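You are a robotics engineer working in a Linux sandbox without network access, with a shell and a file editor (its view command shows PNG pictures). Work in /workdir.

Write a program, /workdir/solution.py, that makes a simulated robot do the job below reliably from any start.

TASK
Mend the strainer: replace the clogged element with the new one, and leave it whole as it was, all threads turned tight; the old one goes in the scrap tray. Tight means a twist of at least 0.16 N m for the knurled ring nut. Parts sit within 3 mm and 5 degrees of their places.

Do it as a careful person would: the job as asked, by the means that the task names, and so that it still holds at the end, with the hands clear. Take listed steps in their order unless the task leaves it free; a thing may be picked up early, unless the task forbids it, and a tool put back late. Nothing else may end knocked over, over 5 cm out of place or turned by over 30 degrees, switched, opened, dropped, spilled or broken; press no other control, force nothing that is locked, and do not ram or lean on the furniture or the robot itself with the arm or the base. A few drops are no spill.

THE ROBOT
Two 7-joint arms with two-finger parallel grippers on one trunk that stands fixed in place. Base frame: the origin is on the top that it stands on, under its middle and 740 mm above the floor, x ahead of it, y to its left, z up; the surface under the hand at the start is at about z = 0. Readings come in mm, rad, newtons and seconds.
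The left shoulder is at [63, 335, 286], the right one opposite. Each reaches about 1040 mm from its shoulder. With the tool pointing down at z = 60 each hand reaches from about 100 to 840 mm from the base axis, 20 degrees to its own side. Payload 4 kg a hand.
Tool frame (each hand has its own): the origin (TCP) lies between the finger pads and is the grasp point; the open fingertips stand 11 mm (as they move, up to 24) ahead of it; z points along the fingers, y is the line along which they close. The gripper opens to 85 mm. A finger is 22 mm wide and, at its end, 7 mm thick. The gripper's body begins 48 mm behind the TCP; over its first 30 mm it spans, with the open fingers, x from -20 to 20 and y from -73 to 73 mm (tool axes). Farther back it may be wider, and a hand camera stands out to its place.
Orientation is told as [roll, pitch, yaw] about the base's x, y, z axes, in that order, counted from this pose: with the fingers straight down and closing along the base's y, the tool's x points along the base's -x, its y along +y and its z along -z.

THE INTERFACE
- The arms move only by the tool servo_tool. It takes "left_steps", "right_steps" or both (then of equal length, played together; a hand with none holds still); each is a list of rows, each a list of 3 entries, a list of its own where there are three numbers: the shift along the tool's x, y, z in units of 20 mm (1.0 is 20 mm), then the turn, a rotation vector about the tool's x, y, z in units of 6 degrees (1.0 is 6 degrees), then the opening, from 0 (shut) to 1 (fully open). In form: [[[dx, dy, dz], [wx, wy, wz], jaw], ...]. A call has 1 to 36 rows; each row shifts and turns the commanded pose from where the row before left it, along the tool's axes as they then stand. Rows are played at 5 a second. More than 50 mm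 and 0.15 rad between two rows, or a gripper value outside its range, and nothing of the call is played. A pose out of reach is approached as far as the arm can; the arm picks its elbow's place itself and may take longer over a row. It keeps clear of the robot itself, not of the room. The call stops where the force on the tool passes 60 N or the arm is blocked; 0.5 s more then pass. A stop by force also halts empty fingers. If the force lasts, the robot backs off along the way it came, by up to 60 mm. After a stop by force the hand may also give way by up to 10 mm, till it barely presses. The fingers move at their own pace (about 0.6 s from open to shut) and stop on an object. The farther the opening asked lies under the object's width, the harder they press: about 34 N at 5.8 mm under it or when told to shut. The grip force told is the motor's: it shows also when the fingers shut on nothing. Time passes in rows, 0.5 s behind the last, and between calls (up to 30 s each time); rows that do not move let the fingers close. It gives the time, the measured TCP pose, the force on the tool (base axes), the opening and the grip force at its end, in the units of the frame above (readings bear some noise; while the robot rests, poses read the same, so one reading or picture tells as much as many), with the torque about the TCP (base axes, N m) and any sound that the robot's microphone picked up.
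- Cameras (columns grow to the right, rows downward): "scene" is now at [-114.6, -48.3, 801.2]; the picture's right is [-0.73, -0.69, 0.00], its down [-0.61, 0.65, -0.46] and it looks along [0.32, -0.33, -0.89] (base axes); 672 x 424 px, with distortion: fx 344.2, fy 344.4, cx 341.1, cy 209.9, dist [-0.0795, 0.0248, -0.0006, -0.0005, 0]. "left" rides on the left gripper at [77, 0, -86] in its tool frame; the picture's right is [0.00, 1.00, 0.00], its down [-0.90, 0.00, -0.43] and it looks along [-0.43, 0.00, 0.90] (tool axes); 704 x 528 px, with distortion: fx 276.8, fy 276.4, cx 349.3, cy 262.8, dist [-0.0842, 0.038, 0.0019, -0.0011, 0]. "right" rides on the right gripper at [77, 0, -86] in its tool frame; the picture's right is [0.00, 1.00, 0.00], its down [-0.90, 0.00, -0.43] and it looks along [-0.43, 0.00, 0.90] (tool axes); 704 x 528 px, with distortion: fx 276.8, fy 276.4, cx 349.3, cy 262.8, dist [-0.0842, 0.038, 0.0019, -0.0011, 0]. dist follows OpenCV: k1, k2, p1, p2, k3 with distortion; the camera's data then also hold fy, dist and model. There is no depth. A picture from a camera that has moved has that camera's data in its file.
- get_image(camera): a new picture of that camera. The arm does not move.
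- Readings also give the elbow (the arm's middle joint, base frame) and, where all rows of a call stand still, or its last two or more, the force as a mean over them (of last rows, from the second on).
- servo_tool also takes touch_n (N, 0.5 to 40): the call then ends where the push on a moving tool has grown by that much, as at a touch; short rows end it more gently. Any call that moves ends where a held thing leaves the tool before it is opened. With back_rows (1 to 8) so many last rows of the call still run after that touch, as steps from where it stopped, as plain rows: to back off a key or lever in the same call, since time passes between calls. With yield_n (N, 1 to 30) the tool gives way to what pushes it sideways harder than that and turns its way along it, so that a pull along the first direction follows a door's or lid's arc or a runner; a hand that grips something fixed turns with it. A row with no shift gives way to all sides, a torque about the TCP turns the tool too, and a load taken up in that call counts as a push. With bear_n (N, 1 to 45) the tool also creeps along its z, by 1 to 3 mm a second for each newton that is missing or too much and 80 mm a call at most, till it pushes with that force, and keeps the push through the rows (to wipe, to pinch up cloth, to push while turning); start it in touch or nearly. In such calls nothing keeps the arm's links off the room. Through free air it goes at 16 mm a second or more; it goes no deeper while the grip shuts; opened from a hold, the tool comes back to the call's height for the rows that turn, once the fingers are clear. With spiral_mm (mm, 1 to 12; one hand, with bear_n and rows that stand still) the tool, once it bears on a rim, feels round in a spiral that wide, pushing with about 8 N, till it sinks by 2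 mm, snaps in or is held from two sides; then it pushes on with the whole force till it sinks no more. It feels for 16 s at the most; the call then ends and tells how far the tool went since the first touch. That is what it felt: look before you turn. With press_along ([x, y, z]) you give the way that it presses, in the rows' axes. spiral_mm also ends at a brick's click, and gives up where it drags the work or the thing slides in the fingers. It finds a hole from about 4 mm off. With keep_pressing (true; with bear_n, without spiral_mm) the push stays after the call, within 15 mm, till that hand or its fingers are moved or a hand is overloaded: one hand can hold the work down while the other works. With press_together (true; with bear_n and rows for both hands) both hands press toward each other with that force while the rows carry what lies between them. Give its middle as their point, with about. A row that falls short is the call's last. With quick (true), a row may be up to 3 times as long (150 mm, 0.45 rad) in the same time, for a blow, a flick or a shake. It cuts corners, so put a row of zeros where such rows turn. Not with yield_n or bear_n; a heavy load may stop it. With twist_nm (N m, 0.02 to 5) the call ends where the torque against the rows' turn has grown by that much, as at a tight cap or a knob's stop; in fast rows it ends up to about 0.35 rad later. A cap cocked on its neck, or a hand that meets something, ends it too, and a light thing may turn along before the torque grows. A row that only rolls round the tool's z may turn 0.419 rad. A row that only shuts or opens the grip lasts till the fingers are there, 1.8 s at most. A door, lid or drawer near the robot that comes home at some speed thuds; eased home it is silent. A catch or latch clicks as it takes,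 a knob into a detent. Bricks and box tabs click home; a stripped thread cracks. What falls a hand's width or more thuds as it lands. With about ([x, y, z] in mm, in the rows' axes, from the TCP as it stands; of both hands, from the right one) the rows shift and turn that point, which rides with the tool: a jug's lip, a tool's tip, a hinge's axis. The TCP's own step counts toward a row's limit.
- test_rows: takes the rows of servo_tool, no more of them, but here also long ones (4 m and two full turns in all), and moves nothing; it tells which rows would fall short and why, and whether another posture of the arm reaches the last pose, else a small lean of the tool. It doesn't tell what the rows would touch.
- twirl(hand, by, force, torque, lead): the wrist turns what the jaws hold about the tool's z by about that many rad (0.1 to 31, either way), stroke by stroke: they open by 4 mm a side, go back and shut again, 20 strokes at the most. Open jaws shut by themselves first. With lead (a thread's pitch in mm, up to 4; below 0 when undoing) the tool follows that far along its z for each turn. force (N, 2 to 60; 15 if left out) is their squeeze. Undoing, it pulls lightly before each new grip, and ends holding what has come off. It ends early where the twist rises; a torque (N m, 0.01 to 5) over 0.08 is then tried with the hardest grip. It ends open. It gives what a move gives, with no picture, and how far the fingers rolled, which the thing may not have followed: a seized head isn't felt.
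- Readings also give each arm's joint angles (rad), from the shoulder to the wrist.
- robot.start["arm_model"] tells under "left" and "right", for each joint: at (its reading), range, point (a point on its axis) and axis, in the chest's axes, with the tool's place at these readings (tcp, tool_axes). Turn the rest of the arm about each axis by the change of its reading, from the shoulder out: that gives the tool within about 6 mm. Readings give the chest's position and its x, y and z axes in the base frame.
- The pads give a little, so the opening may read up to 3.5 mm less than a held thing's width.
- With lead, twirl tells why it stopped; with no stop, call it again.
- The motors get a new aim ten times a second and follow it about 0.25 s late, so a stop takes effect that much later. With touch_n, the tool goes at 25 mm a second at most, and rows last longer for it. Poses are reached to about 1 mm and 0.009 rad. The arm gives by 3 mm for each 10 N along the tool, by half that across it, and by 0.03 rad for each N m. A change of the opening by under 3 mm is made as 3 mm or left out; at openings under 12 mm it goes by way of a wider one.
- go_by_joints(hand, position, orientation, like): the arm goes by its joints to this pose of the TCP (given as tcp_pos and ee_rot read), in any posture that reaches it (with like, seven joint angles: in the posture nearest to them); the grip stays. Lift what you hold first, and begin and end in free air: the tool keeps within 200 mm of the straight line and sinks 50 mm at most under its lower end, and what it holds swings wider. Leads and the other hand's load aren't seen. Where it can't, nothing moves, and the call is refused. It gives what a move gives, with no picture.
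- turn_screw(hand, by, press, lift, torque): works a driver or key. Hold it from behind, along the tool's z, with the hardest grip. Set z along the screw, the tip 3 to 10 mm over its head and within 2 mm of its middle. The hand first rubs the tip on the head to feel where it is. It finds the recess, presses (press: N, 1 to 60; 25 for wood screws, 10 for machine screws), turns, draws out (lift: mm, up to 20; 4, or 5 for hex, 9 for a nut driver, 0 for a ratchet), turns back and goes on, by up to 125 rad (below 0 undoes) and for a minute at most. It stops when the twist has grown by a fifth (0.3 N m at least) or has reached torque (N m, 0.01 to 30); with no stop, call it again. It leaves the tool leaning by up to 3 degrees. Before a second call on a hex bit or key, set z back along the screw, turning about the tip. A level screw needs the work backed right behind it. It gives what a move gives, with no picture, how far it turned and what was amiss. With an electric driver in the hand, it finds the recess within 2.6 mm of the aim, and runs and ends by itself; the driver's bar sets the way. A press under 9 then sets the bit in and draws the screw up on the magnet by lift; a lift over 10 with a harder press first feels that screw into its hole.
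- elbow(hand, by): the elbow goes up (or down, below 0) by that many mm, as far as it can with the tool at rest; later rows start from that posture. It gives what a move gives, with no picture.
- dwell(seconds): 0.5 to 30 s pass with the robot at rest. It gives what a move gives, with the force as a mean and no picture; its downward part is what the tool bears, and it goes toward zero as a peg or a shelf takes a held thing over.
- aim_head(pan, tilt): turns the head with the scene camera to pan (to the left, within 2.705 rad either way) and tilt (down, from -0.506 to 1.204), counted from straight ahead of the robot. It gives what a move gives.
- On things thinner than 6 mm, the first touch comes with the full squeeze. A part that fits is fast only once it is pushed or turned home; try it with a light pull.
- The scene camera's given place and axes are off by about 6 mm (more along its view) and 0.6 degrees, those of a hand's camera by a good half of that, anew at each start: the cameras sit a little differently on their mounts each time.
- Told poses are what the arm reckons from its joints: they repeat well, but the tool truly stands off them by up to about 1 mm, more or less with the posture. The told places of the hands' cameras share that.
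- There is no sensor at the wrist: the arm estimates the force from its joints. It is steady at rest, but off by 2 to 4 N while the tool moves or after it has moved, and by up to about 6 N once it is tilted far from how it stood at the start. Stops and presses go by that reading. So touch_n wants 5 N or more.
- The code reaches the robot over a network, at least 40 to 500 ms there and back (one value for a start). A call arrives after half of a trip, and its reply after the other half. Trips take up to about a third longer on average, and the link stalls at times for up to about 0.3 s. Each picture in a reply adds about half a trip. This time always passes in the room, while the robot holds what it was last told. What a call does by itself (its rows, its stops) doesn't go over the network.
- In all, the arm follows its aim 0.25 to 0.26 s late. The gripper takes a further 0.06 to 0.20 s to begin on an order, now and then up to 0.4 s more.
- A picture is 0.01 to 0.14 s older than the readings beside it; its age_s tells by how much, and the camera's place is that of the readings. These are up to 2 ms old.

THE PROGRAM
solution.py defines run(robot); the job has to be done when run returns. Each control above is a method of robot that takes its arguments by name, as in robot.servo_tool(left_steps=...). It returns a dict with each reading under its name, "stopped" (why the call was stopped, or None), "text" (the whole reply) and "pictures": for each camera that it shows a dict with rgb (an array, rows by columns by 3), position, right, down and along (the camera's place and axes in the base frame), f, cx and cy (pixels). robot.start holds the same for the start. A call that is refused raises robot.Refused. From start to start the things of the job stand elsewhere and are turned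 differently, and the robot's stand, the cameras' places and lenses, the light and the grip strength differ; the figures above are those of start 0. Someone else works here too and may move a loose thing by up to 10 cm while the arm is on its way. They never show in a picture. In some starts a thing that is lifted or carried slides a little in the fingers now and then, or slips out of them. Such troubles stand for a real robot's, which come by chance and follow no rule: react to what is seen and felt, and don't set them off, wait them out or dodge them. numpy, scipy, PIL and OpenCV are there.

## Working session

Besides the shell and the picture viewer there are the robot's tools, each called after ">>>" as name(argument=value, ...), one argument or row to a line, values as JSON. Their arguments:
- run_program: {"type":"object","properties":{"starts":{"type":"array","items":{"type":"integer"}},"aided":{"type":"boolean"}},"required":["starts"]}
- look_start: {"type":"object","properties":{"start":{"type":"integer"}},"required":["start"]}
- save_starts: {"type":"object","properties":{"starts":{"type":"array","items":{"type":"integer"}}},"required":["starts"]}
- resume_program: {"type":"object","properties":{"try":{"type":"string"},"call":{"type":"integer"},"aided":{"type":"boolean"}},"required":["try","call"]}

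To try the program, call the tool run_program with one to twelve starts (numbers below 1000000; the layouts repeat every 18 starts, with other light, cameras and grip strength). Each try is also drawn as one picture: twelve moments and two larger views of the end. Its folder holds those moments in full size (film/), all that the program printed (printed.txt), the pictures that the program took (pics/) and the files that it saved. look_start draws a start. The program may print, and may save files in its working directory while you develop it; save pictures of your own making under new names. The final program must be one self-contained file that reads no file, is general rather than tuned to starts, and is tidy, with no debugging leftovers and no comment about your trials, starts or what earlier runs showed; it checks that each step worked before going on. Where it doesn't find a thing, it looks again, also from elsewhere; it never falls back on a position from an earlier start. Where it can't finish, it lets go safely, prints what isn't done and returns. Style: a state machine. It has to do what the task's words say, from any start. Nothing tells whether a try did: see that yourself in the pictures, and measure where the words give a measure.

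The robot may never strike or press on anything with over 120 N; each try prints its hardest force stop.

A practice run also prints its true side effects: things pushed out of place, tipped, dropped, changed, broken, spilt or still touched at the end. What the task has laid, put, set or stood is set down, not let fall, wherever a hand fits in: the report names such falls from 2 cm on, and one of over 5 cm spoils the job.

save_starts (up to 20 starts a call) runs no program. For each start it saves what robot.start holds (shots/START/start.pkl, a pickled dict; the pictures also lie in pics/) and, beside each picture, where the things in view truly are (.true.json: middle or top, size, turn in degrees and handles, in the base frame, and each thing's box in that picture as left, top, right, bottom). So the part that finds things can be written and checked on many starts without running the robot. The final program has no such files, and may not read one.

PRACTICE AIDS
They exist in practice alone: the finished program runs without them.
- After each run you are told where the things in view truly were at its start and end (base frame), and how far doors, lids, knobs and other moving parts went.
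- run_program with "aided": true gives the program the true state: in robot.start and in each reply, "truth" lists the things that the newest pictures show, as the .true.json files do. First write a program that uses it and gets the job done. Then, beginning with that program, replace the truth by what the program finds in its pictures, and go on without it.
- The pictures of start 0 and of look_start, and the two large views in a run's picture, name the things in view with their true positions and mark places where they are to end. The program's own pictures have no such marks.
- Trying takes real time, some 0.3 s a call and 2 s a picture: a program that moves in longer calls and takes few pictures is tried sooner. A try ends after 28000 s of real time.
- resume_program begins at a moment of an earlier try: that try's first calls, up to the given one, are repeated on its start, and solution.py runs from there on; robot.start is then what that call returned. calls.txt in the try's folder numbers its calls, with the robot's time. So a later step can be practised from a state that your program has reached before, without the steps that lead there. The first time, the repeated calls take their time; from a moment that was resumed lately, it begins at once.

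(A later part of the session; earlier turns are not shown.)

```bash
cd /workdir && cat src/c_motion.py
```

```text
# ------------------------------------------------------------------ keeping clear

def beyond(a, b):
    """Distance from a solid, given the signed distances along two directions at right angles."""
    return np.hypot(np.maximum(a, 0), np.maximum(b, 0)) + np.minimum(np.maximum(a, b), 0)


class Bench:
    """What stands on the bench, as far as it has been seen."""

    def __init__(self):
        self.posts = {"mast": (-10, 0, 35, 900), "mast foot": (15, 0, 68, 105)}   # x, y, radius, top
        self.leaflet = self.tray = self.wall = None                               # x, y, yaw

    @contextlib.contextmanager
    def without(self, name):
        """Leave out the thing that the hand is to work on."""
        post = self.posts.pop(name, None)
        try:
            yield
        finally:
            if post is not None:
                self.posts[name] = post

    def distance(self, points):
        x, y, z = np.moveaxis(points, -1, 0)
        gaps = [beyond(np.hypot(x - px, y - py) - radius, z - top)
                for px, py, radius, top in self.posts.values()]
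        if self.leaflet is not None:
            along, back = to_local(points, self.leaflet)
            face = z * math.sin(LEAFLET_LEAN) - (back + LEAFLET[1]) * math.cos(LEAFLET_LEAN)
            section = np.max([face, abs(back) - LEAFLET[1], back - LEAFLET[1] + z / 8, z - LEAFLET[2]], 0)
            gaps.append(beyond(abs(along) - LEAFLET[0], section))
        if self.tray is not None:
            along, across = to_local(points, self.tray)
            gaps.append(beyond(abs(beyond(abs(along) - TRAY[0], abs(across) - TRAY[1])) - 3, z - TRAY[2]))
        if self.wall is not None:
            gaps.append(-to_local(points, self.wall)[1])
        return np.min(gaps, 0)


def tool_axes(poses):
    """The tool's axes, as columns, at poses (..., 5)."""
    c, s = np.cos(poses[..., 3]), np.sin(poses[..., 3])
    cp, sp = np.cos(poses[..., 4]), np.sin(poses[..., 4])
    return np.stack([np.stack([-c * cp, -s * cp, sp], -1), np.stack([-s, c, 0 * c], -1),
                     np.stack([-c * sp, -s * sp, -cp], -1)], -1)


def raised(pose, by):
    return pose + np.array([0, 0, by, 0, 0])


def hand_spheres(opening):
    """Spheres (x, y, z, radius) that cover the hand, in the tool frame; the fingertips come first."""
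    half = opening / 2
    finger = [(0, half + 3, 12, 10), (0, half + 8, -12, 14), (0, half + 13, -38, 18), (0, 46, -66, 24)]
    fingers = [(x, side * y, z, r) for x, y, z, r in finger for side in (-1, 1)]
    trunk = [(0, 0, -85, 40), (0, 0, -130, 44), (0, 0, -175, 46), (0, 0, -220, 46), (0, 0, -265, 48),
             (0, 0, -310, 52), (83, 0, -97, 32), (45, 25, -185, 28), (45, -25, -185, 28)]
    return np.array(fingers + trunk, float)


# ------------------------------------------------------------------ moving

class Arm:
    """One arm: its readings, its room to move, and its moves."""

    TWISTS = np.linspace(0.25, 6.03, 25)    # yaws, from the hand's bearing, that the wrist can take

    def __init__(self, robot, side, bench):
        self.robot, self.side, self.bench = robot, side, bench
        self.base = np.add(robot.start["arm_model"][side]["point"][0][:2], robot.start["chest position"][:2])
        bench.posts[side + " column"] = (*self.base, 50, 345)
        self.read(robot.start)
        self.aim = self.position, self.axes         # the pose that the robot was last told
        self.opening = min(self.width, 85)
        self.load = np.zeros((0, 4))                # spheres of the held part
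        self.held = None
        yaw = math.atan2(-self.axes[0, 1], self.axes[1, 1])
        bearing = self.polar(np.array([*self.position, 0, 0]))[1]
        self.pose = np.array([*self.position, bearing + (yaw - bearing) % math.tau, math.asin(self.axes[2, 0])])

    def read(self, reply):
        reading = lambda name: np.array(reply[f"{self.side}_{name}"], float)
        self.position, self.force, self.torque = reading("tcp_pos"), reading("wrist_force"), reading("ft_torque")
        self.axes = Rotation.from_euler("xyz", reading("ee_rot")).as_matrix() * [-1, 1, -1]
        self.width = float(reading("grip_width"))

    # Poses counted round the arm's own column: radius, bearing, height, twist, pitch.

    def polar(self, poses):
        x, y, z, yaw, pitch = np.moveaxis(poses, -1, 0)
        bearing = np.arctan2(y - self.base[1], x - self.base[0])
        return np.stack([np.hypot(x - self.base[0], y - self.base[1]), bearing, z, yaw - bearing, pitch], -1)

    def unpolar(self, poses):
        radius, bearing, z, twist, pitch = np.moveaxis(poses, -1, 0)
        return np.stack([self.base[0] + radius * np.cos(bearing), self.base[1] + radius * np.sin(bearing),
                         z, twist + bearing, pitch], -1)

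    def poses_at(self, points, pitches, twists=TWISTS):
        """Every pose at these points with these pitches, as (points, pitches, twists, 5)."""
        points = np.reshape(points, (-1, 1, 1, 3))
        poses = np.zeros((len(points), len(pitches), len(twists), 5))
        poses[..., :3], poses[..., 4] = points, np.reshape(pitches, (-1, 1))
        poses[..., 3] = self.polar(poses)[..., 1] + twists
        return poses

    def room(self, poses, opening=None):
        """The room that hand, load and forearm have at each pose; below 0 if blocked or out of reach."""
        spheres = np.vstack([self.load, hand_spheres(opening or max(self.opening, self.width))])
        axes = tool_axes(poses)
        centres = poses[..., None, :3] + spheres[:, :3] @ np.swapaxes(axes, -1, -2)
        hand = (self.bench.distance(centres) - spheres[:, 3]).min(-1)
        top = (centres[..., 2] - spheres[:, 3])[..., len(self.load) + 4:].min(-1)

        wrist = poses[..., :3] - HAND_LENGTH * axes[..., 2]
        outward = wrist[..., :2] - self.base
        out, up = np.linalg.norm(outward, axis=-1), wrist[..., 2] - SHOULDER_Z
        span = np.hypot(out, up)
        bend = np.arccos(np.clip((span ** 2 + FOREARM ** 2 - UPPER_ARM ** 2) / (2 * span * FOREARM), -1, 1))
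        slope = np.arctan2(up, out) - bend
        forearm = np.concatenate([outward * (np.cos(slope) / out)[..., None], np.sin(slope)[..., None]], -1)
        sleeve = self.bench.distance(wrist[..., None, :] - forearm[..., None, :] * [[80], [160]]).min(-1) - 48
        wrist_bend = np.arccos(np.clip((forearm * axes[..., 2]).sum(-1), -1, 1))
        reach = np.min([span - 250, 724 - span, out - 150, 100 * (2.0 - wrist_bend)], 0)
        return np.min([hand, top, sleeve, 2 * reach], 0)

    def rows(self, poses):
        position, axes = self.aim
        rows = []
        for pose in poses:
            turn = Rotation.from_matrix(axes.T @ tool_axes(pose)).as_rotvec() / math.radians(6)
            rows.append([(axes.T @ (pose[:3] - position) / 20).tolist(), turn.tolist(), self.opening / 85])
            position, axes = pose[:3], tool_axes(pose)
        return rows

    def can(self, poses):
        """Whether the robot says that it would follow these poses."""
        reply = self.robot.test_rows(**{self.side + "_steps": self.rows(poses)})
        return "every row is in reach" in reply["text"]

    def play(self, poses, **options):
        """Go through the poses, one a row. Returns why the arm stopped early, or None."""
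        for first in range(0, len(poses), 36):
            part = np.array(poses[first:first + 36])
            reply = self.robot.servo_tool(**{self.side + "_steps": self.rows(part)}, **options)
            self.read(reply)
            stopped = reply["stopped"]
            self.pose = self.reached(part) if stopped else part[-1]
            self.aim = self.pose[:3], tool_axes(self.pose)
            if "bear_n" in options or "measured" in (stopped or ""):
                self.aim = self.position, self.axes
                self.pose = np.array([*self.position, *self.pose[3:]])
            if self.held and self.width < self.held.width - 8:
                raise Slipped(f"the {self.held.label} has left the {self.side} hand")
            if stopped:
                return stopped
        return None

    def reached(self, poses):
        """The pose on the way through these poses that the readings fit best."""
        way = np.linspace(np.vstack([self.pose, poses[:-1]]), poses, 40).reshape(-1, 5)
        misfit = (np.linalg.norm(way[:, :3] - self.position, axis=1)
                  + 100 * np.linalg.norm(tool_axes(way) - self.axes, axis=(1, 2)))
        return way[misfit.argmin()]

    def trim(self):
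        """In free air the readings tell where the robot aims: draw the reckoned aim toward them."""
        position, axes = self.aim
        shift = self.position - position
        turn = Rotation.from_matrix(axes.T @ self.axes).as_rotvec()
        share = lambda off, play: max(0.25, 1 - play / max(np.linalg.norm(off), 1e-9))
        self.aim = (position + share(shift, 1.5) * shift,
                    axes @ Rotation.from_rotvec(share(turn, 0.012) * turn).as_matrix())

    def line(self, goal, step=15, **options):
        """A straight move."""
        gap = goal - self.pose
        count = math.ceil(max(np.linalg.norm(gap[:3]) / step, np.linalg.norm(gap[3:]) / 0.12, 1))
        return self.play(np.linspace(self.pose, goal, count + 1)[1:], **options)

    def roll(self, yaw, step=0.24, **options):
        """Turn the upright hand on the spot."""
        count = math.ceil(max(abs(yaw - self.pose[3]) / step, 1))
        return self.play(np.linspace(self.pose, [*self.pose[:3], yaw, 0], count + 1), **options)

    def jaws(self, opening):
        if opening > self.width:
            self.held, self.load = None, np.zeros((0, 4))
        self.opening = opening
        self.read(self.robot.servo_tool(**{self.side + "_steps": [[[0, 0, 0], [0, 0, 0], opening / 85]]}))
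        return self.width

    def touch(self, goal):
        """Creep toward the goal. True once something has been met twice at the same place."""
        met = None
        for _ in range(5):
            if not self.line(goal, step=2.5, touch_n=6):
                return False
            if met is not None and np.linalg.norm(self.position - met) < 1.5:
                break
            met = self.position
        return True

    def routes(self, goal):
        """Clear ways to the goal, best first, each as its start, two waypoints and end in polar form."""
        start, end = self.polar(self.pose), self.polar(goal)
        least = min(8, *(self.room(np.array([self.pose, goal])) - 2))
        scale = np.array([1, 1 / max(start[0], end[0]), 1, 1 / 600, 1 / 900])

        def judge(ways):
            ways[:, 1:3, 2] = np.maximum(ways[:, 1:3, 2], min(start[2], end[2]))
            ways[:, 1:3, 3] = np.clip(ways[:, 1:3, 3], min(start[3], end[3], 0.3), max(start[3], end[3], 6.0))
            poses = self.unpolar(np.concatenate(np.linspace(ways[:, :-1], ways[:, 1:], 16).transpose(2, 1, 0, 3), 1))
            steps = np.linalg.norm(np.diff(poses, axis=1) * [1, 1, 1, 60, 300], axis=-1)
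            room = self.room(poses[:, 1:])
            return (steps * (1 + (np.maximum(30 - room, 0) / 8) ** 2)).sum(1) + 1e6 * (room.min(1) < least)

        ways = [np.linspace(start, end, 4)]
        for height in np.arange(min(start[2], end[2]), 440, 30):
            way = np.array([start, start, end, end])
            way[1:3, 2] = np.maximum(way[1:3, 2], height)
            ways.append(way)
        ways = np.array(ways)
        costs = judge(ways)
        random = np.random.default_rng(0)
        for spread in (150, 150, 100, 60, 30):
            if costs.argmin() == 0 and self.room(self.unpolar(np.linspace(start, end, 40))).min() > min(least + 20, 25):
                break
            more = ways[np.argsort(costs)[:4]].repeat(20, 0)
            more[:, 1:3] += spread * scale * random.normal(size=(len(more), 2, 5)) * random.random((len(more), 1, 1))
            costs, ways = np.concatenate([costs, judge(more)]), np.concatenate([ways, more])
        clear = [ways[i] for i in np.argsort(costs) if costs[i] < 1e6]
        return clear[:1] + clear[len(clear) // 4::len(clear) // 4 + 1]

    def travel(self, goal, then=()):
        """Go to the goal by a clear way, provided that the poses in then can follow. False if none is found."""
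        for way in self.routes(goal):
            coarse = self.unpolar(np.concatenate([np.linspace(a, b, 10)[1:] for a, b in zip(way, way[1:])]))
            if not self.can([*coarse, *then]):
                continue
            fine = np.concatenate([way[:1]] + [np.linspace(a, b, 50)[1:] for a, b in zip(way, way[1:])])
            gaps = np.diff(self.unpolar(fine), axis=0)
            pace = np.maximum(np.linalg.norm(gaps[:, :3], axis=1) / (20 if self.held else 35),
                              np.linalg.norm(gaps[:, 3:], axis=1) / 0.12)
            clock = np.concatenate([[0], np.cumsum(pace + 1e-9)])
            ticks = np.linspace(0, clock[-1], math.ceil(clock[-1]) + 1)[1:]
            stopped = self.play(self.unpolar(np.stack([np.interp(ticks, clock, c) for c in fine.T], -1)))
            if stopped:
                raise Setback(f"the {self.side} arm was stopped on its way: {stopped}")
            self.trim()
            return True
        return False

    def approaches(self, poses, rise, opening=None):
        """Rank poses for work. Returns the poses, the poses to come from, and their merit (-inf if blocked)."""
        poses = np.stack([poses, poses])
        overs = raised(poses, rise)
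        overs[1, ..., :3] = poses[1, ..., :3] - rise / np.cos(poses[1, ..., 4:]) * tool_axes(poses[1])[..., 2]
        room = self.room(np.linspace(poses, overs, 3), opening).min(0)
        merit = np.minimum(room, 25) - 25 * abs(poses[..., 4])
        return poses, overs, np.where(room > 2, merit, -np.inf)

    def approach(self, poses, rise, target=None, penalty=0):
        """Travel to a place over the best of these poses at the target. Returns that pose, or None."""
        with self.bench.without(target):
            poses, overs, merit = self.approaches(poses, rise)
        merit = merit - penalty - abs(self.polar(poses)[..., 3] - self.polar(self.pose)[3])
        poses, overs, merit = poses.reshape(-1, 5), overs.reshape(-1, 5), merit.ravel()
        for _ in range(14):
            best = merit.argmax()
            if merit[best] == -np.inf:
                break
            if self.travel(overs[best], then=[poses[best]]):
                return poses[best]
            alike = np.linalg.norm((overs - overs[best]) / [25, 25, 25, 0.3, 0.1], axis=1) < 1
            merit = np.where(alike, -np.inf, merit)
        return None

    def rest(self):
        """Take the hand out of the other arm's way."""
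        twist = np.clip(self.polar(self.pose)[3], 0.5, 5.8)
        goal = self.unpolar(np.array([*REST[self.side], twist, 0]))
        if np.linalg.norm(goal[:3] - self.pose[:3]) > 5 and not self.travel(goal):
            raise Setback(f"the {self.side} arm finds no way to its rest")

    def sweep(self, point):
        """The widest range of yaw, up to half a turn, through which the upright hand can roll at this point."""
        poses = self.poses_at(point, [0], np.arange(-0.45, 6.75, 0.15))[0, 0]
        over = lambda pose: list(np.linspace(self.pose, [*self.pose[:3], *pose[3:]], 4)[1:])
        twists = self.polar(poses)[:, 3]
        worth = np.minimum(self.room(poses), 20) - 15 * np.maximum(abs(twists - math.pi) - 2.75, 0)
        worth[self.room(poses) < 3] = -np.inf
        spans = [(low, high) for low, high in itertools.combinations(range(len(poses)), 2) if 4 <= high - low <= 22]
        for _ in range(30):
            low, high = max(spans, key=lambda s: s[1] - s[0] + worth[s[0]:s[1] + 1].min() / 4)
            if worth[low:high + 1].min() == -np.inf:
                break
            swing = np.linspace(poses[low], poses[high], 7)
            if self.can([*over(swing[3]), *swing[3:], *swing[-2::-1], *swing[1:4]]):
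                return poses[low, 3] + 0.07, poses[high, 3] - 0.07
            ends = [end for end in (low, high) if not self.can([*over(swing[3]), swing[3], poses[end]])]
            worth[ends or [low, high]] = -np.inf
        raise Setback("the hand has no room to roll over the strainer")
```

```bash
cd /workdir && cat src/d_job.py src/z_aid.py
```

```text
# ------------------------------------------------------------------ the job

class State(enum.Enum):
    SURVEY = "look over the bench"
    LOCATE = "locate the strainer"
    UNSCREW = "undo the ring nut"
    LIFT_DOME = "take off the dome and the ring nut"
    PULL_OLD = "take out the clogged element"
    FETCH_NEW = "bring the new element within reach"
    FIT_NEW = "fit the new element"
    FIT_DOME = "put back the dome and the ring nut"
    TIGHTEN = "tighten the ring nut"
    SCRAP_OLD = "put the clogged element in the scrap tray"
    CLEAR = "take the hands away"
    DONE = "done"


class Job:
    PITCHES = np.radians([0, 10, -10, 20, -20, 30, -30])
    RISE = 65

    def __init__(self, robot):
        self.robot, self.bench = robot, Bench()
        self.left, self.right = Arm(robot, "left", self.bench), Arm(robot, "right", self.bench)
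        self.plate = None               # x, y, yaw of the strainer's base plate
        self.places = {}                # where the loose parts were last seen
        self.undone = 0.0               # how far the ring nut had to be turned

    def run(self):
        state, visits = State.SURVEY, Counter()
        while state is not State.DONE:
            visits[state] += 1
            if visits[state] > 6:
                return self.give_up(state)
            try:
                state = getattr(self, state.name.lower())()
            except (Setback, self.robot.Refused) as trouble:
                print(f"Setback while trying to {state.value}: {trouble}")
                self.recover()
        print("The strainer is mended.")

    def recover(self):
        for arm in (self.left, self.right):
            if arm.held and arm.width < arm.held.width - 8:
                lost = arm.held
                arm.jaws(OPEN)
                if arm.pose[2] < 170:
                    arm.line(raised(arm.pose, 170 - arm.pose[2]), touch_n=25)
                self.note(lost, self.see_part(lost, self.look(arm.side)))
            if arm.pose[2] < 170:
                arm.line(raised(arm.pose, 170 - arm.pose[2]), touch_n=25)

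    def give_up(self, state):
        print("Not done:", state.value)

    # Keeping track.

    def note(self, part, place):
        """Record where a loose part stands, or (None) that this is not known."""
        if place is None:
            self.places.pop(part, None)
            self.bench.posts.pop(part.label, None)
        else:
            self.places[part] = np.array(place[:2])
            self.bench.posts[part.label] = (*place[:2], part.radius, part.height)

    def note_strainer(self, top):
        self.bench.posts["strainer"] = (*self.plate[:2], BODY_RADIUS, top)
        self.bench.posts["barbs"] = (*self.plate[:2], 56, 42)
        self.bench.posts["plate"] = (*self.plate[:2], 70, 8)

    def use(self, arm):
        (self.right if arm is self.left else self.left).rest()

    # Handling parts.

    def grasp(self, arm, part, pose):
        """From over the pose, go down and grip the part."""
        over = arm.pose
        if arm.line(pose, step=5, touch_n=12):
            arm.line(over)
            raise Setback(f"the fingers met something on their way to the {part.label}")
        if abs(arm.jaws(0) - part.width) > 4:
            arm.jaws(OPEN)
            arm.line(over)
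            raise Setback(f"the fingers have not got the {part.label}")
        arm.held = part
        depths = np.linspace(part.grip + part.hang - part.radius, 0, 3)
        arm.load = np.array([[*(tool_axes(pose).T @ [0, 0, -depth]), part.radius + 2] for depth in depths])
        self.note(part, None)
        return over

    def pick(self, arm, part, pitches):
        """Pick a part off the bench. False if this arm cannot get at it."""
        pose = None
        for _ in range(8):
            if pose is None:
                place = self.find(part)
                self.use(arm)
                arm.jaws(OPEN)
                pose = arm.approach(arm.poses_at([*place, part.grip], pitches), self.RISE, part.label)
                if pose is None:
                    return False
            self.note(part, self.see_part(part, self.look(arm.side)))
            shift = np.array([*(self.places.get(part, np.inf) - pose[:2]), 0, 0, 0])
            if np.linalg.norm(shift) < 2.5:
                arm.line(self.grasp(arm, part, pose + shift), step=8)
                return True
            if np.linalg.norm(shift) < 15:
                pose = pose + shift
                arm.line(arm.pose + shift)
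                arm.trim()
            else:
                pose = None
        raise Setback(f"the {part.label} is not where it was seen")

    def set_down(self, arm, pose):
        """From over the pose, stand the held part down and let go."""
        part, over = arm.held, arm.pose
        at = lambda height: pose + (over - pose) * height / (over[2] - pose[2])
        arm.line(at(part.hang + 25), step=8, touch_n=12)
        if not arm.touch(at(-8)) or arm.position[2] > pose[2] + 25:
            arm.line(over)
            raise Setback(f"the {part.label} did not come to stand")
        self.note(part, arm.position)
        arm.jaws(part.width + 24)
        arm.line(over, step=10)

    def park(self, arm, taker, pitches):
        """Stand the held part on a free spot from which the taker can pick it at each of these pitches."""
        part = arm.held
        spots = self.plate[:2] + grid(*[np.arange(-360, 361, 20)] * 2)
        spots = np.column_stack([spots, np.full(len(spots), part.grip)])
        free = self.bench.distance(spots * [1, 1, 0] + [0, 0, 5]) - part.radius
        spots, free = spots[free > 35], free[free > 35]
        bare = self.is_bare(spots, part.radius + 15)
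        spots, free = spots[bare], free[bare]
        load, arm.load = arm.load, np.zeros((0, 4))
        merit = taker.approaches(taker.poses_at(spots, pitches, Arm.TWISTS[::2]), self.RISE, OPEN)[2]
        arm.load = load
        cost = np.linalg.norm(spots[:, :2] - self.plate[:2], axis=1) / 12 - np.minimum(free, 70) / 5
        cost -= np.sort(merit.max(0), -1)[..., -2:].mean(-1).min(1)
        best = np.argsort(cost)[:60]
        poses = arm.poses_at(spots[best], [arm.pose[4]])
        pose = arm.approach(poses, self.RISE, penalty=cost[best, None, None])
        if pose is None:
            raise Setback(f"there is no free spot for the {part.label}")
        self.set_down(arm, pose)

    def over_strainer(self, height, rise):
        """Bring the upright left hand over the strainer. Returns the pose at that height."""
        self.use(self.left)
        pose = self.left.approach(self.left.poses_at([*self.plate[:2], height], [0]), rise, "strainer")
        if pose is None:
            raise Setback("the left hand finds no way to the strainer")
        self.left.line(self.left.pose)
        self.left.trim()
        return pose

    def feel_top(self):
        """The height of whatever is topmost on the strainer, felt with the shut fingertips."""
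        arm, tips = self.left, 23.5
        over = arm.pose
        arm.jaws(0)
        arm.touch(np.array([*self.plate[:2], SPIGOT_TOP + 25 + tips, *over[3:]]))
        top = arm.position[2] - tips
        arm.line(over)
        arm.jaws(OPEN)
        return top

    def mount(self, part, rim):
        """Seat the held part on the strainer, past a rim that stands so much higher than its seat."""
        arm = self.left
        pose = self.over_strainer(part.seat + part.grip, self.bench.posts["strainer"][3] - part.seat + part.hang + 22)
        arm.touch(raised(pose, -5)) if part is NEW else None
        if part is DOME:
            arm.line(raised(pose, 30), step=5, touch_n=8)
            arm.touch(raised(pose, -5))
        if arm.position[2] > pose[2] + 2.5 and not arm.play([arm.pose] * 3, bear_n=8, spiral_mm=4):
            raise Setback(f"the {part.label} did not find its seat")
        arm.jaws(OPEN)
        self.note_strainer(part.seat + part.height)
        arm.line(np.array([*pose[:2], part.seat + part.height + 45, *pose[3:]]), step=10)
        top = self.feel_top()
        if abs(top - part.seat - part.height) > 2.5:
            raise Setback(f"the {part.label} stands {top - part.seat - part.height:.1f} mm off its seat")

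    def at_ring(self):
        """Put the open fingers round the ring nut. Returns the pose there and the range of yaw for strokes."""
        arm = self.left
        arm.jaws(OPEN)
        pose = self.over_strainer(RING_GRIP_Z, 80)
        with self.bench.without("strainer"):
            low, high = arm.sweep(pose[:3])
        pose[3] = np.clip(pose[3], low + 0.3, high - 0.3)
        arm.roll(pose[3])
        arm.trim()
        if arm.line(pose, step=5, touch_n=12):
            raise Setback("the fingers met something on their way to the ring nut")
        arm.trim()
        return pose, low, high

    def grip_ring(self, yaw, opening):
        if self.left.roll(yaw):
            raise Setback("the open hand was stopped as it rolled")
        self.left.trim()
        if abs(self.left.jaws(opening) - RING_WIDTH) > 3:
            self.left.jaws(OPEN)
            raise Setback("the fingers have not got the ring nut")

    # The states.

    def survey(self):
        views = [self.view(name, self.robot.start) for name in self.robot.start["pictures"]]
        self.see_bench(views)
        self.left.rest()
        self.right.rest()
        self.see_bench(views + [self.look("scene")])
        self.note_strainer(DOME.seat + DOME.height)
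        self.find(NEW)
        return State.LOCATE

    def locate(self):
        arm, views, yaws = self.left, [], []
        self.use(arm)
        for _ in range(4):
            poses = arm.poses_at([*self.plate[:2], 160], [0])
            novelty = np.min([abs(np.sin((poses[..., 3] - yaw) / 2)) for yaw in yaws], 0) if yaws else 0
            if arm.approach(poses, 10, penalty=-30 * novelty) is None:
                raise Setback("the left hand finds no way to the strainer")
            yaws.append(arm.pose[3])
            views.append(self.look("left"))
            self.calibrate(arm, views)
            self.note_strainer(DOME.seat + DOME.height)
        return State.UNSCREW

    def unscrew(self):
        arm = self.left
        pose, low, high = self.at_ring()
        turned = 0
        while turned < 12 * math.tau:
            self.grip_ring(low, 0)
            arm.roll(high)
            turned += arm.pose[3] - low
            before = arm.position[2]
            arm.line(raised(arm.pose, 4))
            free = arm.position[2] - before > 2.5 and arm.force[2] > -4
            arm.line(raised(arm.pose, -4))
            arm.jaws(OPEN)
            if free:
                self.undone += turned
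                arm.roll((low + high) / 2)
                arm.line(raised(arm.pose, 80))
                return State.LIFT_DOME
        raise Setback("the ring nut does not come free")

    def lift_dome(self):
        arm = self.left
        if DOME in self.places:
            return State.PULL_OLD
        if not arm.held:
            arm.jaws(OPEN)
            pose = self.over_strainer(DOME.seat + DOME.grip, 55)
            self.grasp(arm, DOME, pose)
            if arm.line(raised(pose, 15), step=3, touch_n=15):
                arm.line(pose)
                arm.jaws(OPEN)
                arm.line(raised(pose, 55))
                return State.UNSCREW
            self.note_strainer(OLD.seat + OLD.height)
            arm.line(raised(pose, 85), step=8)
        self.park(arm, arm, [0])
        return State.PULL_OLD

    def pull_old(self):
        arm = self.left
        if OLD in self.places:
            return State.FIT_NEW
        if not arm.held:
            arm.jaws(OPEN)
            pose = self.over_strainer(OLD.seat + OLD.grip, 55)
            self.grasp(arm, OLD, pose)
            self.note_strainer(SPIGOT_TOP)
            arm.line(raised(pose, 40), step=5)
        self.park(arm, self.right, [0, 0.35])
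        return State.FIT_NEW

    def fetch_new(self):
        arms = [arm for arm in (self.left, self.right) if arm.held]
        if not arms:
            place = [*self.find(NEW), NEW.grip]
            with self.bench.without(NEW.label):
                merit = lambda arm: arm.approaches(arm.poses_at(place, self.PITCHES), self.RISE, OPEN)[2].max()
                arms = sorted((self.left, self.right), key=merit, reverse=True)
        for arm in arms:
            if arm.held or self.pick(arm, NEW, self.PITCHES):
                self.park(arm, self.left, [0])
                return State.FIT_NEW
        raise Setback("neither hand can get at the new element")

    def fit_new(self):
        if not self.left.held and not self.pick(self.left, NEW, [0]):
            return State.FETCH_NEW
        self.mount(NEW, 12)
        return State.FIT_DOME

    def fit_dome(self):
        if not self.left.held and not self.pick(self.left, DOME, [0]):
            raise Setback("the left hand cannot get at the dome")
        self.mount(DOME, 6)
        return State.TIGHTEN

    def tighten(self):
        arm = self.left
        pose, low, high = self.at_ring()
        turned = 0
        while turned < self.undone + 4 * math.tau:
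            self.grip_ring(high, RING_WIDTH - 2.5)
            arm.line(raised(arm.pose, -1.5))
            stopped = arm.roll(low, 0.2, twist_nm=0.3)
            turned += high - arm.pose[3]
            stalled = stopped or arm.torque[2] > 0.3
            arm.jaws(OPEN)
            arm.line(np.array([*pose[:3], *arm.pose[3:]]))
            if stalled and self.proves_tight(np.clip(arm.pose[3], low + 0.6, high)):
                arm.roll((low + high) / 2)
                arm.line(raised(arm.pose, 80))
                return State.SCRAP_OLD
        raise Setback("the ring nut does not come tight")

    def proves_tight(self, yaw):
        """Turn the ring nut on in small steps; it is tight once it bears a twist while the hand is at rest."""
        arm = self.left
        self.grip_ring(yaw, 0)
        slack, twists = arm.torque[2], []
        while len(twists) < 10 and sum(twist > 0.4 for twist in twists) < 3:
            arm.roll(arm.pose[3] - 0.05)
            twists.append(arm.torque[2] - max(slack, 0))
        arm.jaws(OPEN)
        return sum(twist > 0.4 for twist in twists) >= 3

    def scrap_old(self):
        arm = self.right
        self.use(arm)
        if not arm.held:
            self.find_tray()
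            pitch = self.over_tray(self.PITCHES)[4]
            if not self.pick(arm, OLD, [pitch]):
                raise Setback("the right hand cannot get at the clogged element")
        self.set_down(arm, self.over_tray([arm.pose[4]]))
        return State.CLEAR

    def over_tray(self, pitches):
        """Bring the right hand over the tray. Returns the pose at which to set the element down."""
        arm = self.right
        for _ in range(4):
            tray = self.bench.tray
            spots = grid(np.linspace(-36, 36, 5), np.linspace(-16, 16, 3), [TRAY_FLOOR + OLD.grip])
            off_middle = np.linalg.norm(spots[:, :2], axis=1)[:, None, None] / 8
            pose = arm.approach(arm.poses_at(to_base(spots, tray), pitches), self.RISE, penalty=off_middle)
            if pose is None:
                raise Setback("the right hand finds no way to the scrap tray")
            self.see_tray(self.look("right"))
            if np.linalg.norm(self.bench.tray[:2] - tray[:2]) < 8:
                return pose
        raise Setback("the scrap tray is not where it was seen")

    def clear(self):
        self.right.rest()
        self.left.rest()
        return State.DONE


def run(robot):
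    Job(robot).run()


# ---- development only: truth in place of sight, and a log
import json, pickle, time
np.set_printoptions(precision=1, suppress=True, linewidth=170)
NAMES = {NEW: 'new element', OLD: 'clogged element', DOME: 'knurled ring nut'}
class Log:
    def __init__(s, robot):
        s.r = robot; s.start = robot.start; s.Refused = robot.Refused; s.n = 0; s.clock = 0; s.truth = {}; s.last = robot.start; s.f = open('log.txt', 'w'); s.views = []
        for t in robot.start.get('truth', []): s.truth[t['name']] = t
    def say(s, *a):
        print(f'#{s.n} [{s.clock:.0f}]', *a, file=s.f, flush=True)
    def __getattr__(s, name):
        def call(**kw):
            s.n += 1
            try: r = getattr(s.r, name)(**kw)
            except s.Refused as e:
                s.say(name, 'REFUSED', e); raise
            s.clock = r.get('clock', s.clock)
            for t in r.get('truth', []): s.truth[t['name']] = t
            tr = '; '.join(f"{t['name'][:3]} {np.array(t['centre'])} y{t['yaw']:.0f} t{t['tilt']}" for t in r.get('truth', []) if t['name'][:3] in ('new', 'cle', 'knu', 'clo'))
            if name == 'servo_tool':
                s.last = r
                h = 'left' if 'left_steps' in kw else 'right'; rows = kw[h + '_steps']
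                o = {k: v for k, v in kw.items() if 'steps' not in k}
                s.say(h[0].upper(), len(rows), o or '', r[h + '_tcp_pos'], r[h + '_ee_rot'], 'F', r[h + '_wrist_force'], 'Tz', r[h + '_ft_torque'][2], 'w', r[h + '_grip_width'], 'g', r[h + '_grasp_force'], 'q3', r[h + '_joint angles'][2], 'STOP ' + r['stopped'][:110] if r['stopped'] else '', [l for l in r['text'].split('\n') if 'sound' in l.lower() or 'heard' in l.lower() or 'since' in l] or '', '|', tr)
            elif name == 'test_rows':
                if 'every row is in reach' not in r['text']: s.say('test', r['text'][:200].replace('\n', ' '))
            elif name == 'get_image':
                s.say('pic', kw['camera'], '|', tr)
                s.views.append(dict(n=s.n, camera=kw['camera'], truth=r.get('truth'), known=dict(s.truth), state={k: v for k, v in s.last.items() if k not in ('pictures', 'truth', 'text')}))
                pickle.dump(s.views, open('views.pkl', 'wb'))
            else: s.say(name, kw)
            return r
        return call
class Aided(Job):
    def view(self, camera, reply):
        v = View(reply['pictures'][camera]); v.truth = {t['name']: t for t in reply['truth']}; return v
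    def look(self, camera):
        return self.view(camera, self.robot.get_image(camera=camera))
    def see_bench(self, views):
        T = self.robot.truth; pl = lambda t: np.array([*(t.get('centre') or t['top'])[:2], math.radians(t['yaw'])])
        self.plate = pl(T['knurled ring nut']); self.bench.leaflet = pl(T['strainer leaflet'])
        self.bench.posts['roll'] = (*(self.plate[:2] + [340, -396]), 56, 230)
        self.bench.wall = np.array([*(self.plate[:2] + 547 / 2 ** .5), -math.pi / 4])
    def see_part(self, part, view):
        t = view.truth.get(NAMES[part])
        if t and t['tilt'] > 20: self.robot.say('LYING', t); raise SystemExit
        return t['centre'] if t and t['foot_top_z'][0] < 10 else None
    def see_tray(self, view):
        t = view.truth.get('scrap')
        if t: self.bench.tray = np.array([*t['top'][:2], math.radians(t['yaw'])])
    def find(self, part):
        if part not in self.places: self.note(part, self.see_part(part, self.look('scene')))
        if part not in self.places:
            self.use(self.right)
            for pose in ([330, -400, 330, 3.3, 0], [330, -250, 330, 3.3, 0]):
                self.right.travel(np.array(pose, float)); self.note(part, self.see_part(part, self.look('right')))
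                if part in self.places: break
        if part not in self.places: raise Setback('not found')
        return self.places[part]
    def find_tray(self):
        self.right.travel(np.array([300, -330, 330, 3.14, 0.])); self.look('right')
        self.right.travel(np.array([620, -400, 350, 1.3, 0.]))
        self.see_tray(self.look('right'))
    def is_bare(self, spots, radius):
        along, back = to_local(spots, self.plate)
        return (back > -246 + radius) & (along < 665 - radius)
    def calibrate(self, arm, views): pass
    def recover(self):
        self.robot.say('RECOVER'); self.look('scene'); Job.recover(self); self.look('left'); self.look('right')
for _s in State:
    def _wrap(f, name):
        def g(self):
            t = time.process_time(); self.robot.say('=====', name)
            try: return f(self)
            except Exception as e: self.robot.say('!!!!!', repr(e)); raise
            finally: self.robot.say('----- cpu', round(time.process_time() - t, 1))
        return g
    if _s is not State.DONE: setattr(Job, _s.name.lower(), _wrap(getattr(Job, _s.name.lower()), _s.name))
def run(robot):
    try: Aided(Log(robot)).run()
    except SystemExit: print('lying part')
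```

```bash
cd /workdir && cat data.py cam.py mont.py lay.py build.sh lg.sh; ls runs; ls runs/015_start8 runs/015_start8/pics | head -80; ls shots/0 shots/0/pics
```

```text
import glob,json,pickle,os,numpy as np
from PIL import Image
def picture(f):
    d=json.load(open(f[:-4]+'.json')); d['rgb']=np.array(Image.open(f).convert('RGB')); return d
def run_views(d):
    if not os.path.exists(d+'/views.pkl'): return []
    V=pickle.load(open(d+'/views.pkl','rb')); F=sorted((f for f in glob.glob(d+'/pics/*.png') if not os.path.basename(f).startswith('000_')),key=lambda f:int(os.path.basename(f).split('_')[0]))
    assert len(V)==len(F),(d,len(V),len(F))
    for v,f in zip(V,F): v['file']=f; assert v['camera'] in f
    return V
def shot(s):
    st=pickle.load(open(f'/workdir/shots/{s}/start.pkl','rb')); T={}; per={}
    for f in glob.glob(f'/workdir/shots/{s}/pics/*.true.json'):
        d=json.load(open(f)); d=d if isinstance(d,list) else d['things']
        per[os.path.basename(f).split('_')[1].split('.')[0]]={t['name']:t for t in d}
        for t in d: T[t['name']]=t
    return st,T,per
import json, numpy as np, cv2
from PIL import Image
np.set_printoptions(precision=1, suppress=True, linewidth=160)
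class Cam:
    def __init__(s, d, rgb=None):
        s.p=np.array(d['position'],float); R=np.array([d['right'],d['down'],d['along']],float)
        u,_,vt=np.linalg.svd(R); s.R=u@vt
        s.K=np.array([[d['f'],0,d['cx']],[0,d['fy'],d['cy']],[0,0,1.]]); s.D=np.array(d['dist'],float); s.rgb=rgb if rgb is not None else d.get('rgb')
    @staticmethod
    def load(f):
        return Cam(json.load(open(f[:-4]+'.json')), np.array(Image.open(f).convert('RGB')))
    def proj(s,P):
        P=np.asarray(P,float).reshape(-1,3); q=(P-s.p)@s.R.T
        return cv2.projectPoints(q,np.zeros(3),np.zeros(3),s.K,s.D)[0].reshape(-1,2)
    def ray(s,uv):
        n=cv2.undistortPoints(np.asarray(uv,float).reshape(-1,1,2),s.K,s.D).reshape(-1,2)
        return np.c_[n,np.ones(len(n))]@s.R
    def plane(s,uv,z=0):
        d=s.ray(uv); return s.p+d*((z-s.p[2])/d[:,2])[:,None]
    def ortho(s,x0,x1,y0,y1,z=0,res=2):
        xs=np.arange(x1,x0,-res); ys=np.arange(y1,y0,-res)
        X,Y=np.meshgrid(xs,ys,indexing='ij'); P=np.stack([X,Y,np.full(X.shape,z)],-1).reshape(-1,3)
        q=(P-s.p)@s.R.T; ok=(q[:,2]>1)&(np.hypot(q[:,0],q[:,1])<1.8*q[:,2])
        uv=s.proj(P); uv[~ok]=-10
        uv=uv.reshape(*X.shape,2).astype(np.float32)
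        return cv2.remap(s.rgb,uv[...,0],uv[...,1],cv2.INTER_LINEAR)
def tri(*pairs):
    A=np.zeros((3,3));b=np.zeros(3)
    for c,uv in pairs:
        d=c.ray(uv)[0]; d/=np.linalg.norm(d); M=np.eye(3)-np.outer(d,d); A+=M;b+=M@c.p
    return np.linalg.solve(A,b)
def grid(im,x0,x1,y0,y1,res,step=100):
    im=im.copy()
    for x in range(int(np.ceil(x0/step))*step,int(x1),step):
        r=int((x1-x)/res); cv2.line(im,(0,r),(im.shape[1],r),(0,255,255),1); cv2.putText(im,str(x),(2,r-2),0,0.4,(255,255,0))
    for y in range(int(np.ceil(y0/step))*step,int(y1),step):
        c=int((y1-y)/res); cv2.line(im,(c,0),(c,im.shape[0]),(0,255,255),1); cv2.putText(im,str(y),(c+2,12),0,0.4,(255,255,0))
    return im
import sys,glob
from PIL import Image, ImageDraw
# mont.py out cols scale crop(l,t,r,b|-) files...
out,cols,sc,crop=sys.argv[1],int(sys.argv[2]),float(sys.argv[3]),sys.argv[4]
ims=[]
for f in sys.argv[5:]:
    im=Image.open(f).convert('RGB')
    if crop!='-': im=im.crop(tuple(map(int,crop.split(','))))
    im=im.resize((int(im.width*sc),int(im.height*sc)),Image.LANCZOS)
    ImageDraw.Draw(im).text((3,3),'/'.join(f.split('/')[-3::2]),fill=(255,255,0)); ims.append(im)
w=max(i.width for i in ims);h=max(i.height for i in ims)
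M=Image.new('RGB',(w*cols,h*((len(ims)+cols-1)//cols)))
for i,im in enumerate(ims): M.paste(im,((i%cols)*w,(i//cols)*h))
M.save(out)
import json,pickle,glob,numpy as np
for s in range(18):
    st=pickle.load(open(f'shots/{s}/start.pkl','rb'))
    T={}
    for f in glob.glob(f'shots/{s}/pics/*.true.json'):
        d=json.load(open(f))
        for t in (d if isinstance(d,list) else d['things']): T[t['name']]=t
    def c(n):
        if n not in T: return '-'
        t=T[n]; p=t.get('centre') or t.get('top') or t.get('middle')
        return f"({p[0]:.0f},{p[1]:.0f})y{t.get('yaw',0):.0f}"
    print(s,'str',c('knurled ring nut'),'new',c('new element'),'tray',c('scrap'),'leaf',c('strainer leaflet'),'roll',c('shop paper roll'),'L',np.round(st['left_tcp_pos']),'R',np.round(st['right_tcp_pos']),np.round(st['left_ee_rot'],1),np.round(st['right_ee_rot'],1),st['head pan, tilt'])
print(json.dumps(T['new element'] if 'new element' in T else T,indent=0)[:600]); print(T['strainer leaflet']); print(st.keys()); print(st['arm_model']['left'])
#!/bin/bash
cd /workdir/src; cat a_head.py b_sight.py c_motion.py d_job.py $1 > ../solution.py; cd ..; python -c "import solution" && wc -l solution.py
#!/bin/bash
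# lg.sh run from to width
awk -v a=$2 -v b=$3 '{n=substr($1,2)+0} n>=a&&n<=b' runs/$1/log.txt | sed -E 's/STOP stopped in row ([0-9]+) \([a-z]+ hand\): (.{0,42})[^|]*/STOP r\1 \2 /; s/\.0([],; ])/\1/g; s/\[ +/[/g; s/\. +/ /g; s/\.\]/]/g; s/  +/ /g' | cut -c1-${4:-260}
002_start0
003_start0
004_start0
005_start0
006_start0
007_start0
008_start0
009_start0
010_start10
010_start17
010_start8
011_start17
012_start0
013_start0
014_start0
015_start1
015_start10
015_start12
015_start14
015_start16
015_start17
015_start2
015_start3
015_start4
015_start6
015_start8
015_start9
runs/015_start8:
calls.txt
film
film.png
log.txt
pics
printed.txt
solution.py
views.pkl

runs/015_start8/pics:
000_left.json
000_left.png
000_right.json
000_right.png
000_scene.json
000_scene.png
006_scene.json
006_scene.png
007_scene.json
007_scene.png
010_left.json
010_left.png
014_left.json
014_left.png
017_left.json
017_left.png
022_left.json
022_left.png
1145_scene.json
1145_scene.png
1147_left.json
1147_left.png
1148_right.json
1148_right.png
1200_right.json
1200_right.png
1203_right.json
1203_right.png
1207_right.json
1207_right.png
1214_right.json
1214_right.png
1223_right.json
1223_right.png
161_left.json
161_left.png
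184_left.json
184_left.png
shots/0:
pics
start.pkl

shots/0/pics:
000_left.json
000_left.png
000_left.true.json
000_right.json
000_right.png
000_right.true.json
000_scene.json
000_scene.png
000_scene.true.json
```

```bash
cd /workdir && cat shots/0/pics/*scene.true.json | head -c 3500; echo; python lay.py 2>&1 | head -40
```

```text
{"time_s": 0.0, "things": [{"name": "new element", "centre": [99.0, -108.0, 27.0], "size": [30.0, 30.0, 54.0], "yaw": -149.0, "tilt": 0, "foot_top_z": [0.0, 54.0], "box": [280, 283, 296, 301]}, {"name": "clear strainer dome", "centre": [168.0, -185.0, 89.0], "size": [49.0, 49.0, 64.0], "yaw": -45.0, "tilt": 0, "foot_top_z": [57.0, 121.0], "box": [276, 225, 300, 253]}, {"name": "knurled ring nut", "centre": [168.0, -185.0, 57.0], "size": [58.0, 58.0, 15.0], "yaw": -45.0, "tilt": 0, "foot_top_z": [49.0, 64.0], "box": [277, 233, 304, 258]}, {"name": "clogged element", "centre": [168.0, -185.0, 90.0], "size": [30.0, 30.0, 54.0], "yaw": -45.0, "tilt": 0, "foot_top_z": [63.0, 117.0], "box": [280, 229, 297, 250]}, {"name": "scrap", "top": [771.0, -465.0, 4.0], "size": [134.0, 94.0], "yaw": 50.0}, {"name": "strainer leaflet", "centre": [536.0, -70.0, 133.0], "size": [420.0, 193.0, 265.0], "yaw": -45.0, "tilt": 0, "foot_top_z": [0.0, 265.0], "box": [56, 60, 217, 270]}, {"name": "shop paper roll", "centre": [508.0, -581.0, 115.0], "size": [112.0, 112.0, 230.0], "yaw": 49.0, "tilt": 0, "foot_top_z": [0.0, 230.0], "box": [284, 20, 329, 111]}]}
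0 str (168,-185)y-45 new (99,-108)y-149 tray (771,-465)y50 leaf (536,-70)y-45 roll (508,-581)y49 L [543. -10. 315.] R [ 358. -486.  385.] [0. 0. 0.] [ 0. -0.  0.] [-0.815, 1.093]
1 str (168,-185)y-45 new (205,-72)y-112 tray (839,-250)y48 leaf (491,-143)y-50 roll (508,-581)y49 L [457. -52. 406.] R [ 423. -462.  332.] [-0. -0. -0.] [-0.  0.  0.] [-0.469, 0.988]
2 str (168,-185)y-45 new (235,-380)y130 tray - leaf (531,-111)y-40 roll (508,-581)y49 L [452. -82. 316.] R [ 457. -512.  340.] [0. 0. 0.] [-0. -0.  0.] [-0.602, 0.913]
3 str (204,-221)y-45 new (323,-349)y-159 tray (869,-346)y57 leaf (492,-201)y-25 roll (543,-616)y49 L [457. -47. 406.] R [ 388. -443.  312.] [0. 0. 0.] [ 0. -0.  0.] [-0.332, 0.929]
4 str (168,-256)y-45 new (249,-366)y-73 tray (806,-374)y60 leaf (456,-190)y-26 roll (508,-652)y49 L [454. -74. 382.] R [ 388. -492.  397.] [0. 0. 0.] [0. 0. 0.] [-0.358, 0.958]
5 str (168,-185)y-45 new (262,-330)y-68 tray - leaf (460,-83)y-62 roll (508,-581)y49 L [544.  -0. 322.] R [ 465. -523.  324.] [0. 0. 0.] [0. 0. 0.] [-0.269, 0.97]
6 str (133,-221)y-45 new (393,-430)y164 tray (678,-371)y65 leaf (396,-86)y-63 roll (473,-616)y49 L [455. -67. 404.] R [ 398. -485.  319.] [-0.  0.  0.] [ 0. -0.  0.] [-0.508, 0.981]
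7 str (168,-185)y-45 new (349,-245)y20 tray (820,-388)y51 leaf (545,-184)y-40 roll (508,-581)y49 L [459. -24. 363.] R [ 423. -568.  371.] [-0. -0.  0.] [-0.  0.  0.] [-0.291, 0.97]
8 str (98,-115)y-45 new (49,-216)y-174 tray - leaf (433,-131)y-56 roll (437,-510)y49 L [542. -40. 325.] R [ 436. -519.  346.] [0. 0. 0.] [-0. -0.  0.] [-0.695, 1.091]
9 str (168,-256)y-45 new (311,-409)y-66 tray (845,-404)y69 leaf (480,-285)y-38 roll (508,-652)y49 L [457. -48. 382.] R [ 408. -575.  316.] [-0. -0.  0.] [ 0.  0. -0.] [-0.637, 0.792]
10 str (62,-150)y-45 new (184,-173)y-89 tray (708,-215)y59 leaf (404,-68)y-60 roll (402,-546)y49 L [455. -62. 397.] R [ 434. -487.  369.] [0. 0. 0.] [0. 0. 0.] [-0.4, 1.054]
11 str (98,-185)y-45 new (229,-333)y158 tray (704,-241)y59 leaf (410,-82)y-39 roll (437,-581)y49 L [542. -40. 324.] R [ 394. -586.  385.] [0. 0. 0.] [0. 0. 0.] [-0.62, 0.958]
12 str (239,-256)y-45 new (344,-457)y-73 tray (860,-430)y47 leaf (607,-212)y-64 roll (578,-652)y49 L [540. -56. 315.] R [ 433. -454.  306.] [0. 0. 0.] [-0.  0.  0.] [-0.698, 0.915]
13 str (168,-185)y-45 new (272,-135)y-5 tray (817,-362)y82 leaf (527,-113)y-60 roll (508,-581)y49 L [458. -39. 406.] R [ 416. -469.  400.] [0. 0. 0.] [-0. -0.  0.] [-0.408, 0.953]
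14 str (168,-185)y-45 new (332,-212)y-28 tray (801,-239)y35 leaf (513,-16)y-27 roll (508,-581)y49 L [458. -43. 374.] R [ 459. -555.  299.] [0. 0. 0.] [0. 0. 0.] [0.087, 1.014]
15 str (168,-185)y-45 new (290,-135)y57 tray - leaf (496,-26)y-49 roll (508,-581)y49 L [459. -25. 379.] R [ 390. -454.  329.] [-0. -0.  0.] [-0.  0.  0.] [-0.328, 0.972]
16 str (204,-221)y-45 new (142,-301)y96 tray (803,-394)y59 leaf (541,-218)y-49 roll (543,-616)y49 L [460.  -5. 384.] R [ 353. -463.  342.] [-0.  0.  0.] [0. 0. 0.] [-0.597, 0.904]
17 str (62,-221)y-45 new - tray (628,-405)y37 leaf (354,-245)y-37 roll (402,-617)y49 L [460.  -7. 371.] R [ 414. -626.  310.] [0. 0. 0.] [0. 0. 0.] [-0.702, 0.942]
{
"clear strainer dome": {
"name": "clear strainer dome",
"centre": [
62.0,
-221.0,
89.0
],
"size": [
49.0,
49.0,
64.0
],
"yaw": -45.0,
"tilt": 0,
"foot_top_z": [
57.0,
121.0
]
},
"knurled ring nut": {
"name": "knurled ring nut",
```

```bash
cd /workdir && python mont.py my/m1.png 3 0.9 - shots/{0,3,6,8,10,17}/pics/000_scene.png && python mont.py my/m2.png 3 0.85 - runs/015_start8/pics/{010,022,161,184}_left.png runs/015_start8/pics/{1203,1223}_right.png
```

```text
(no output)
```

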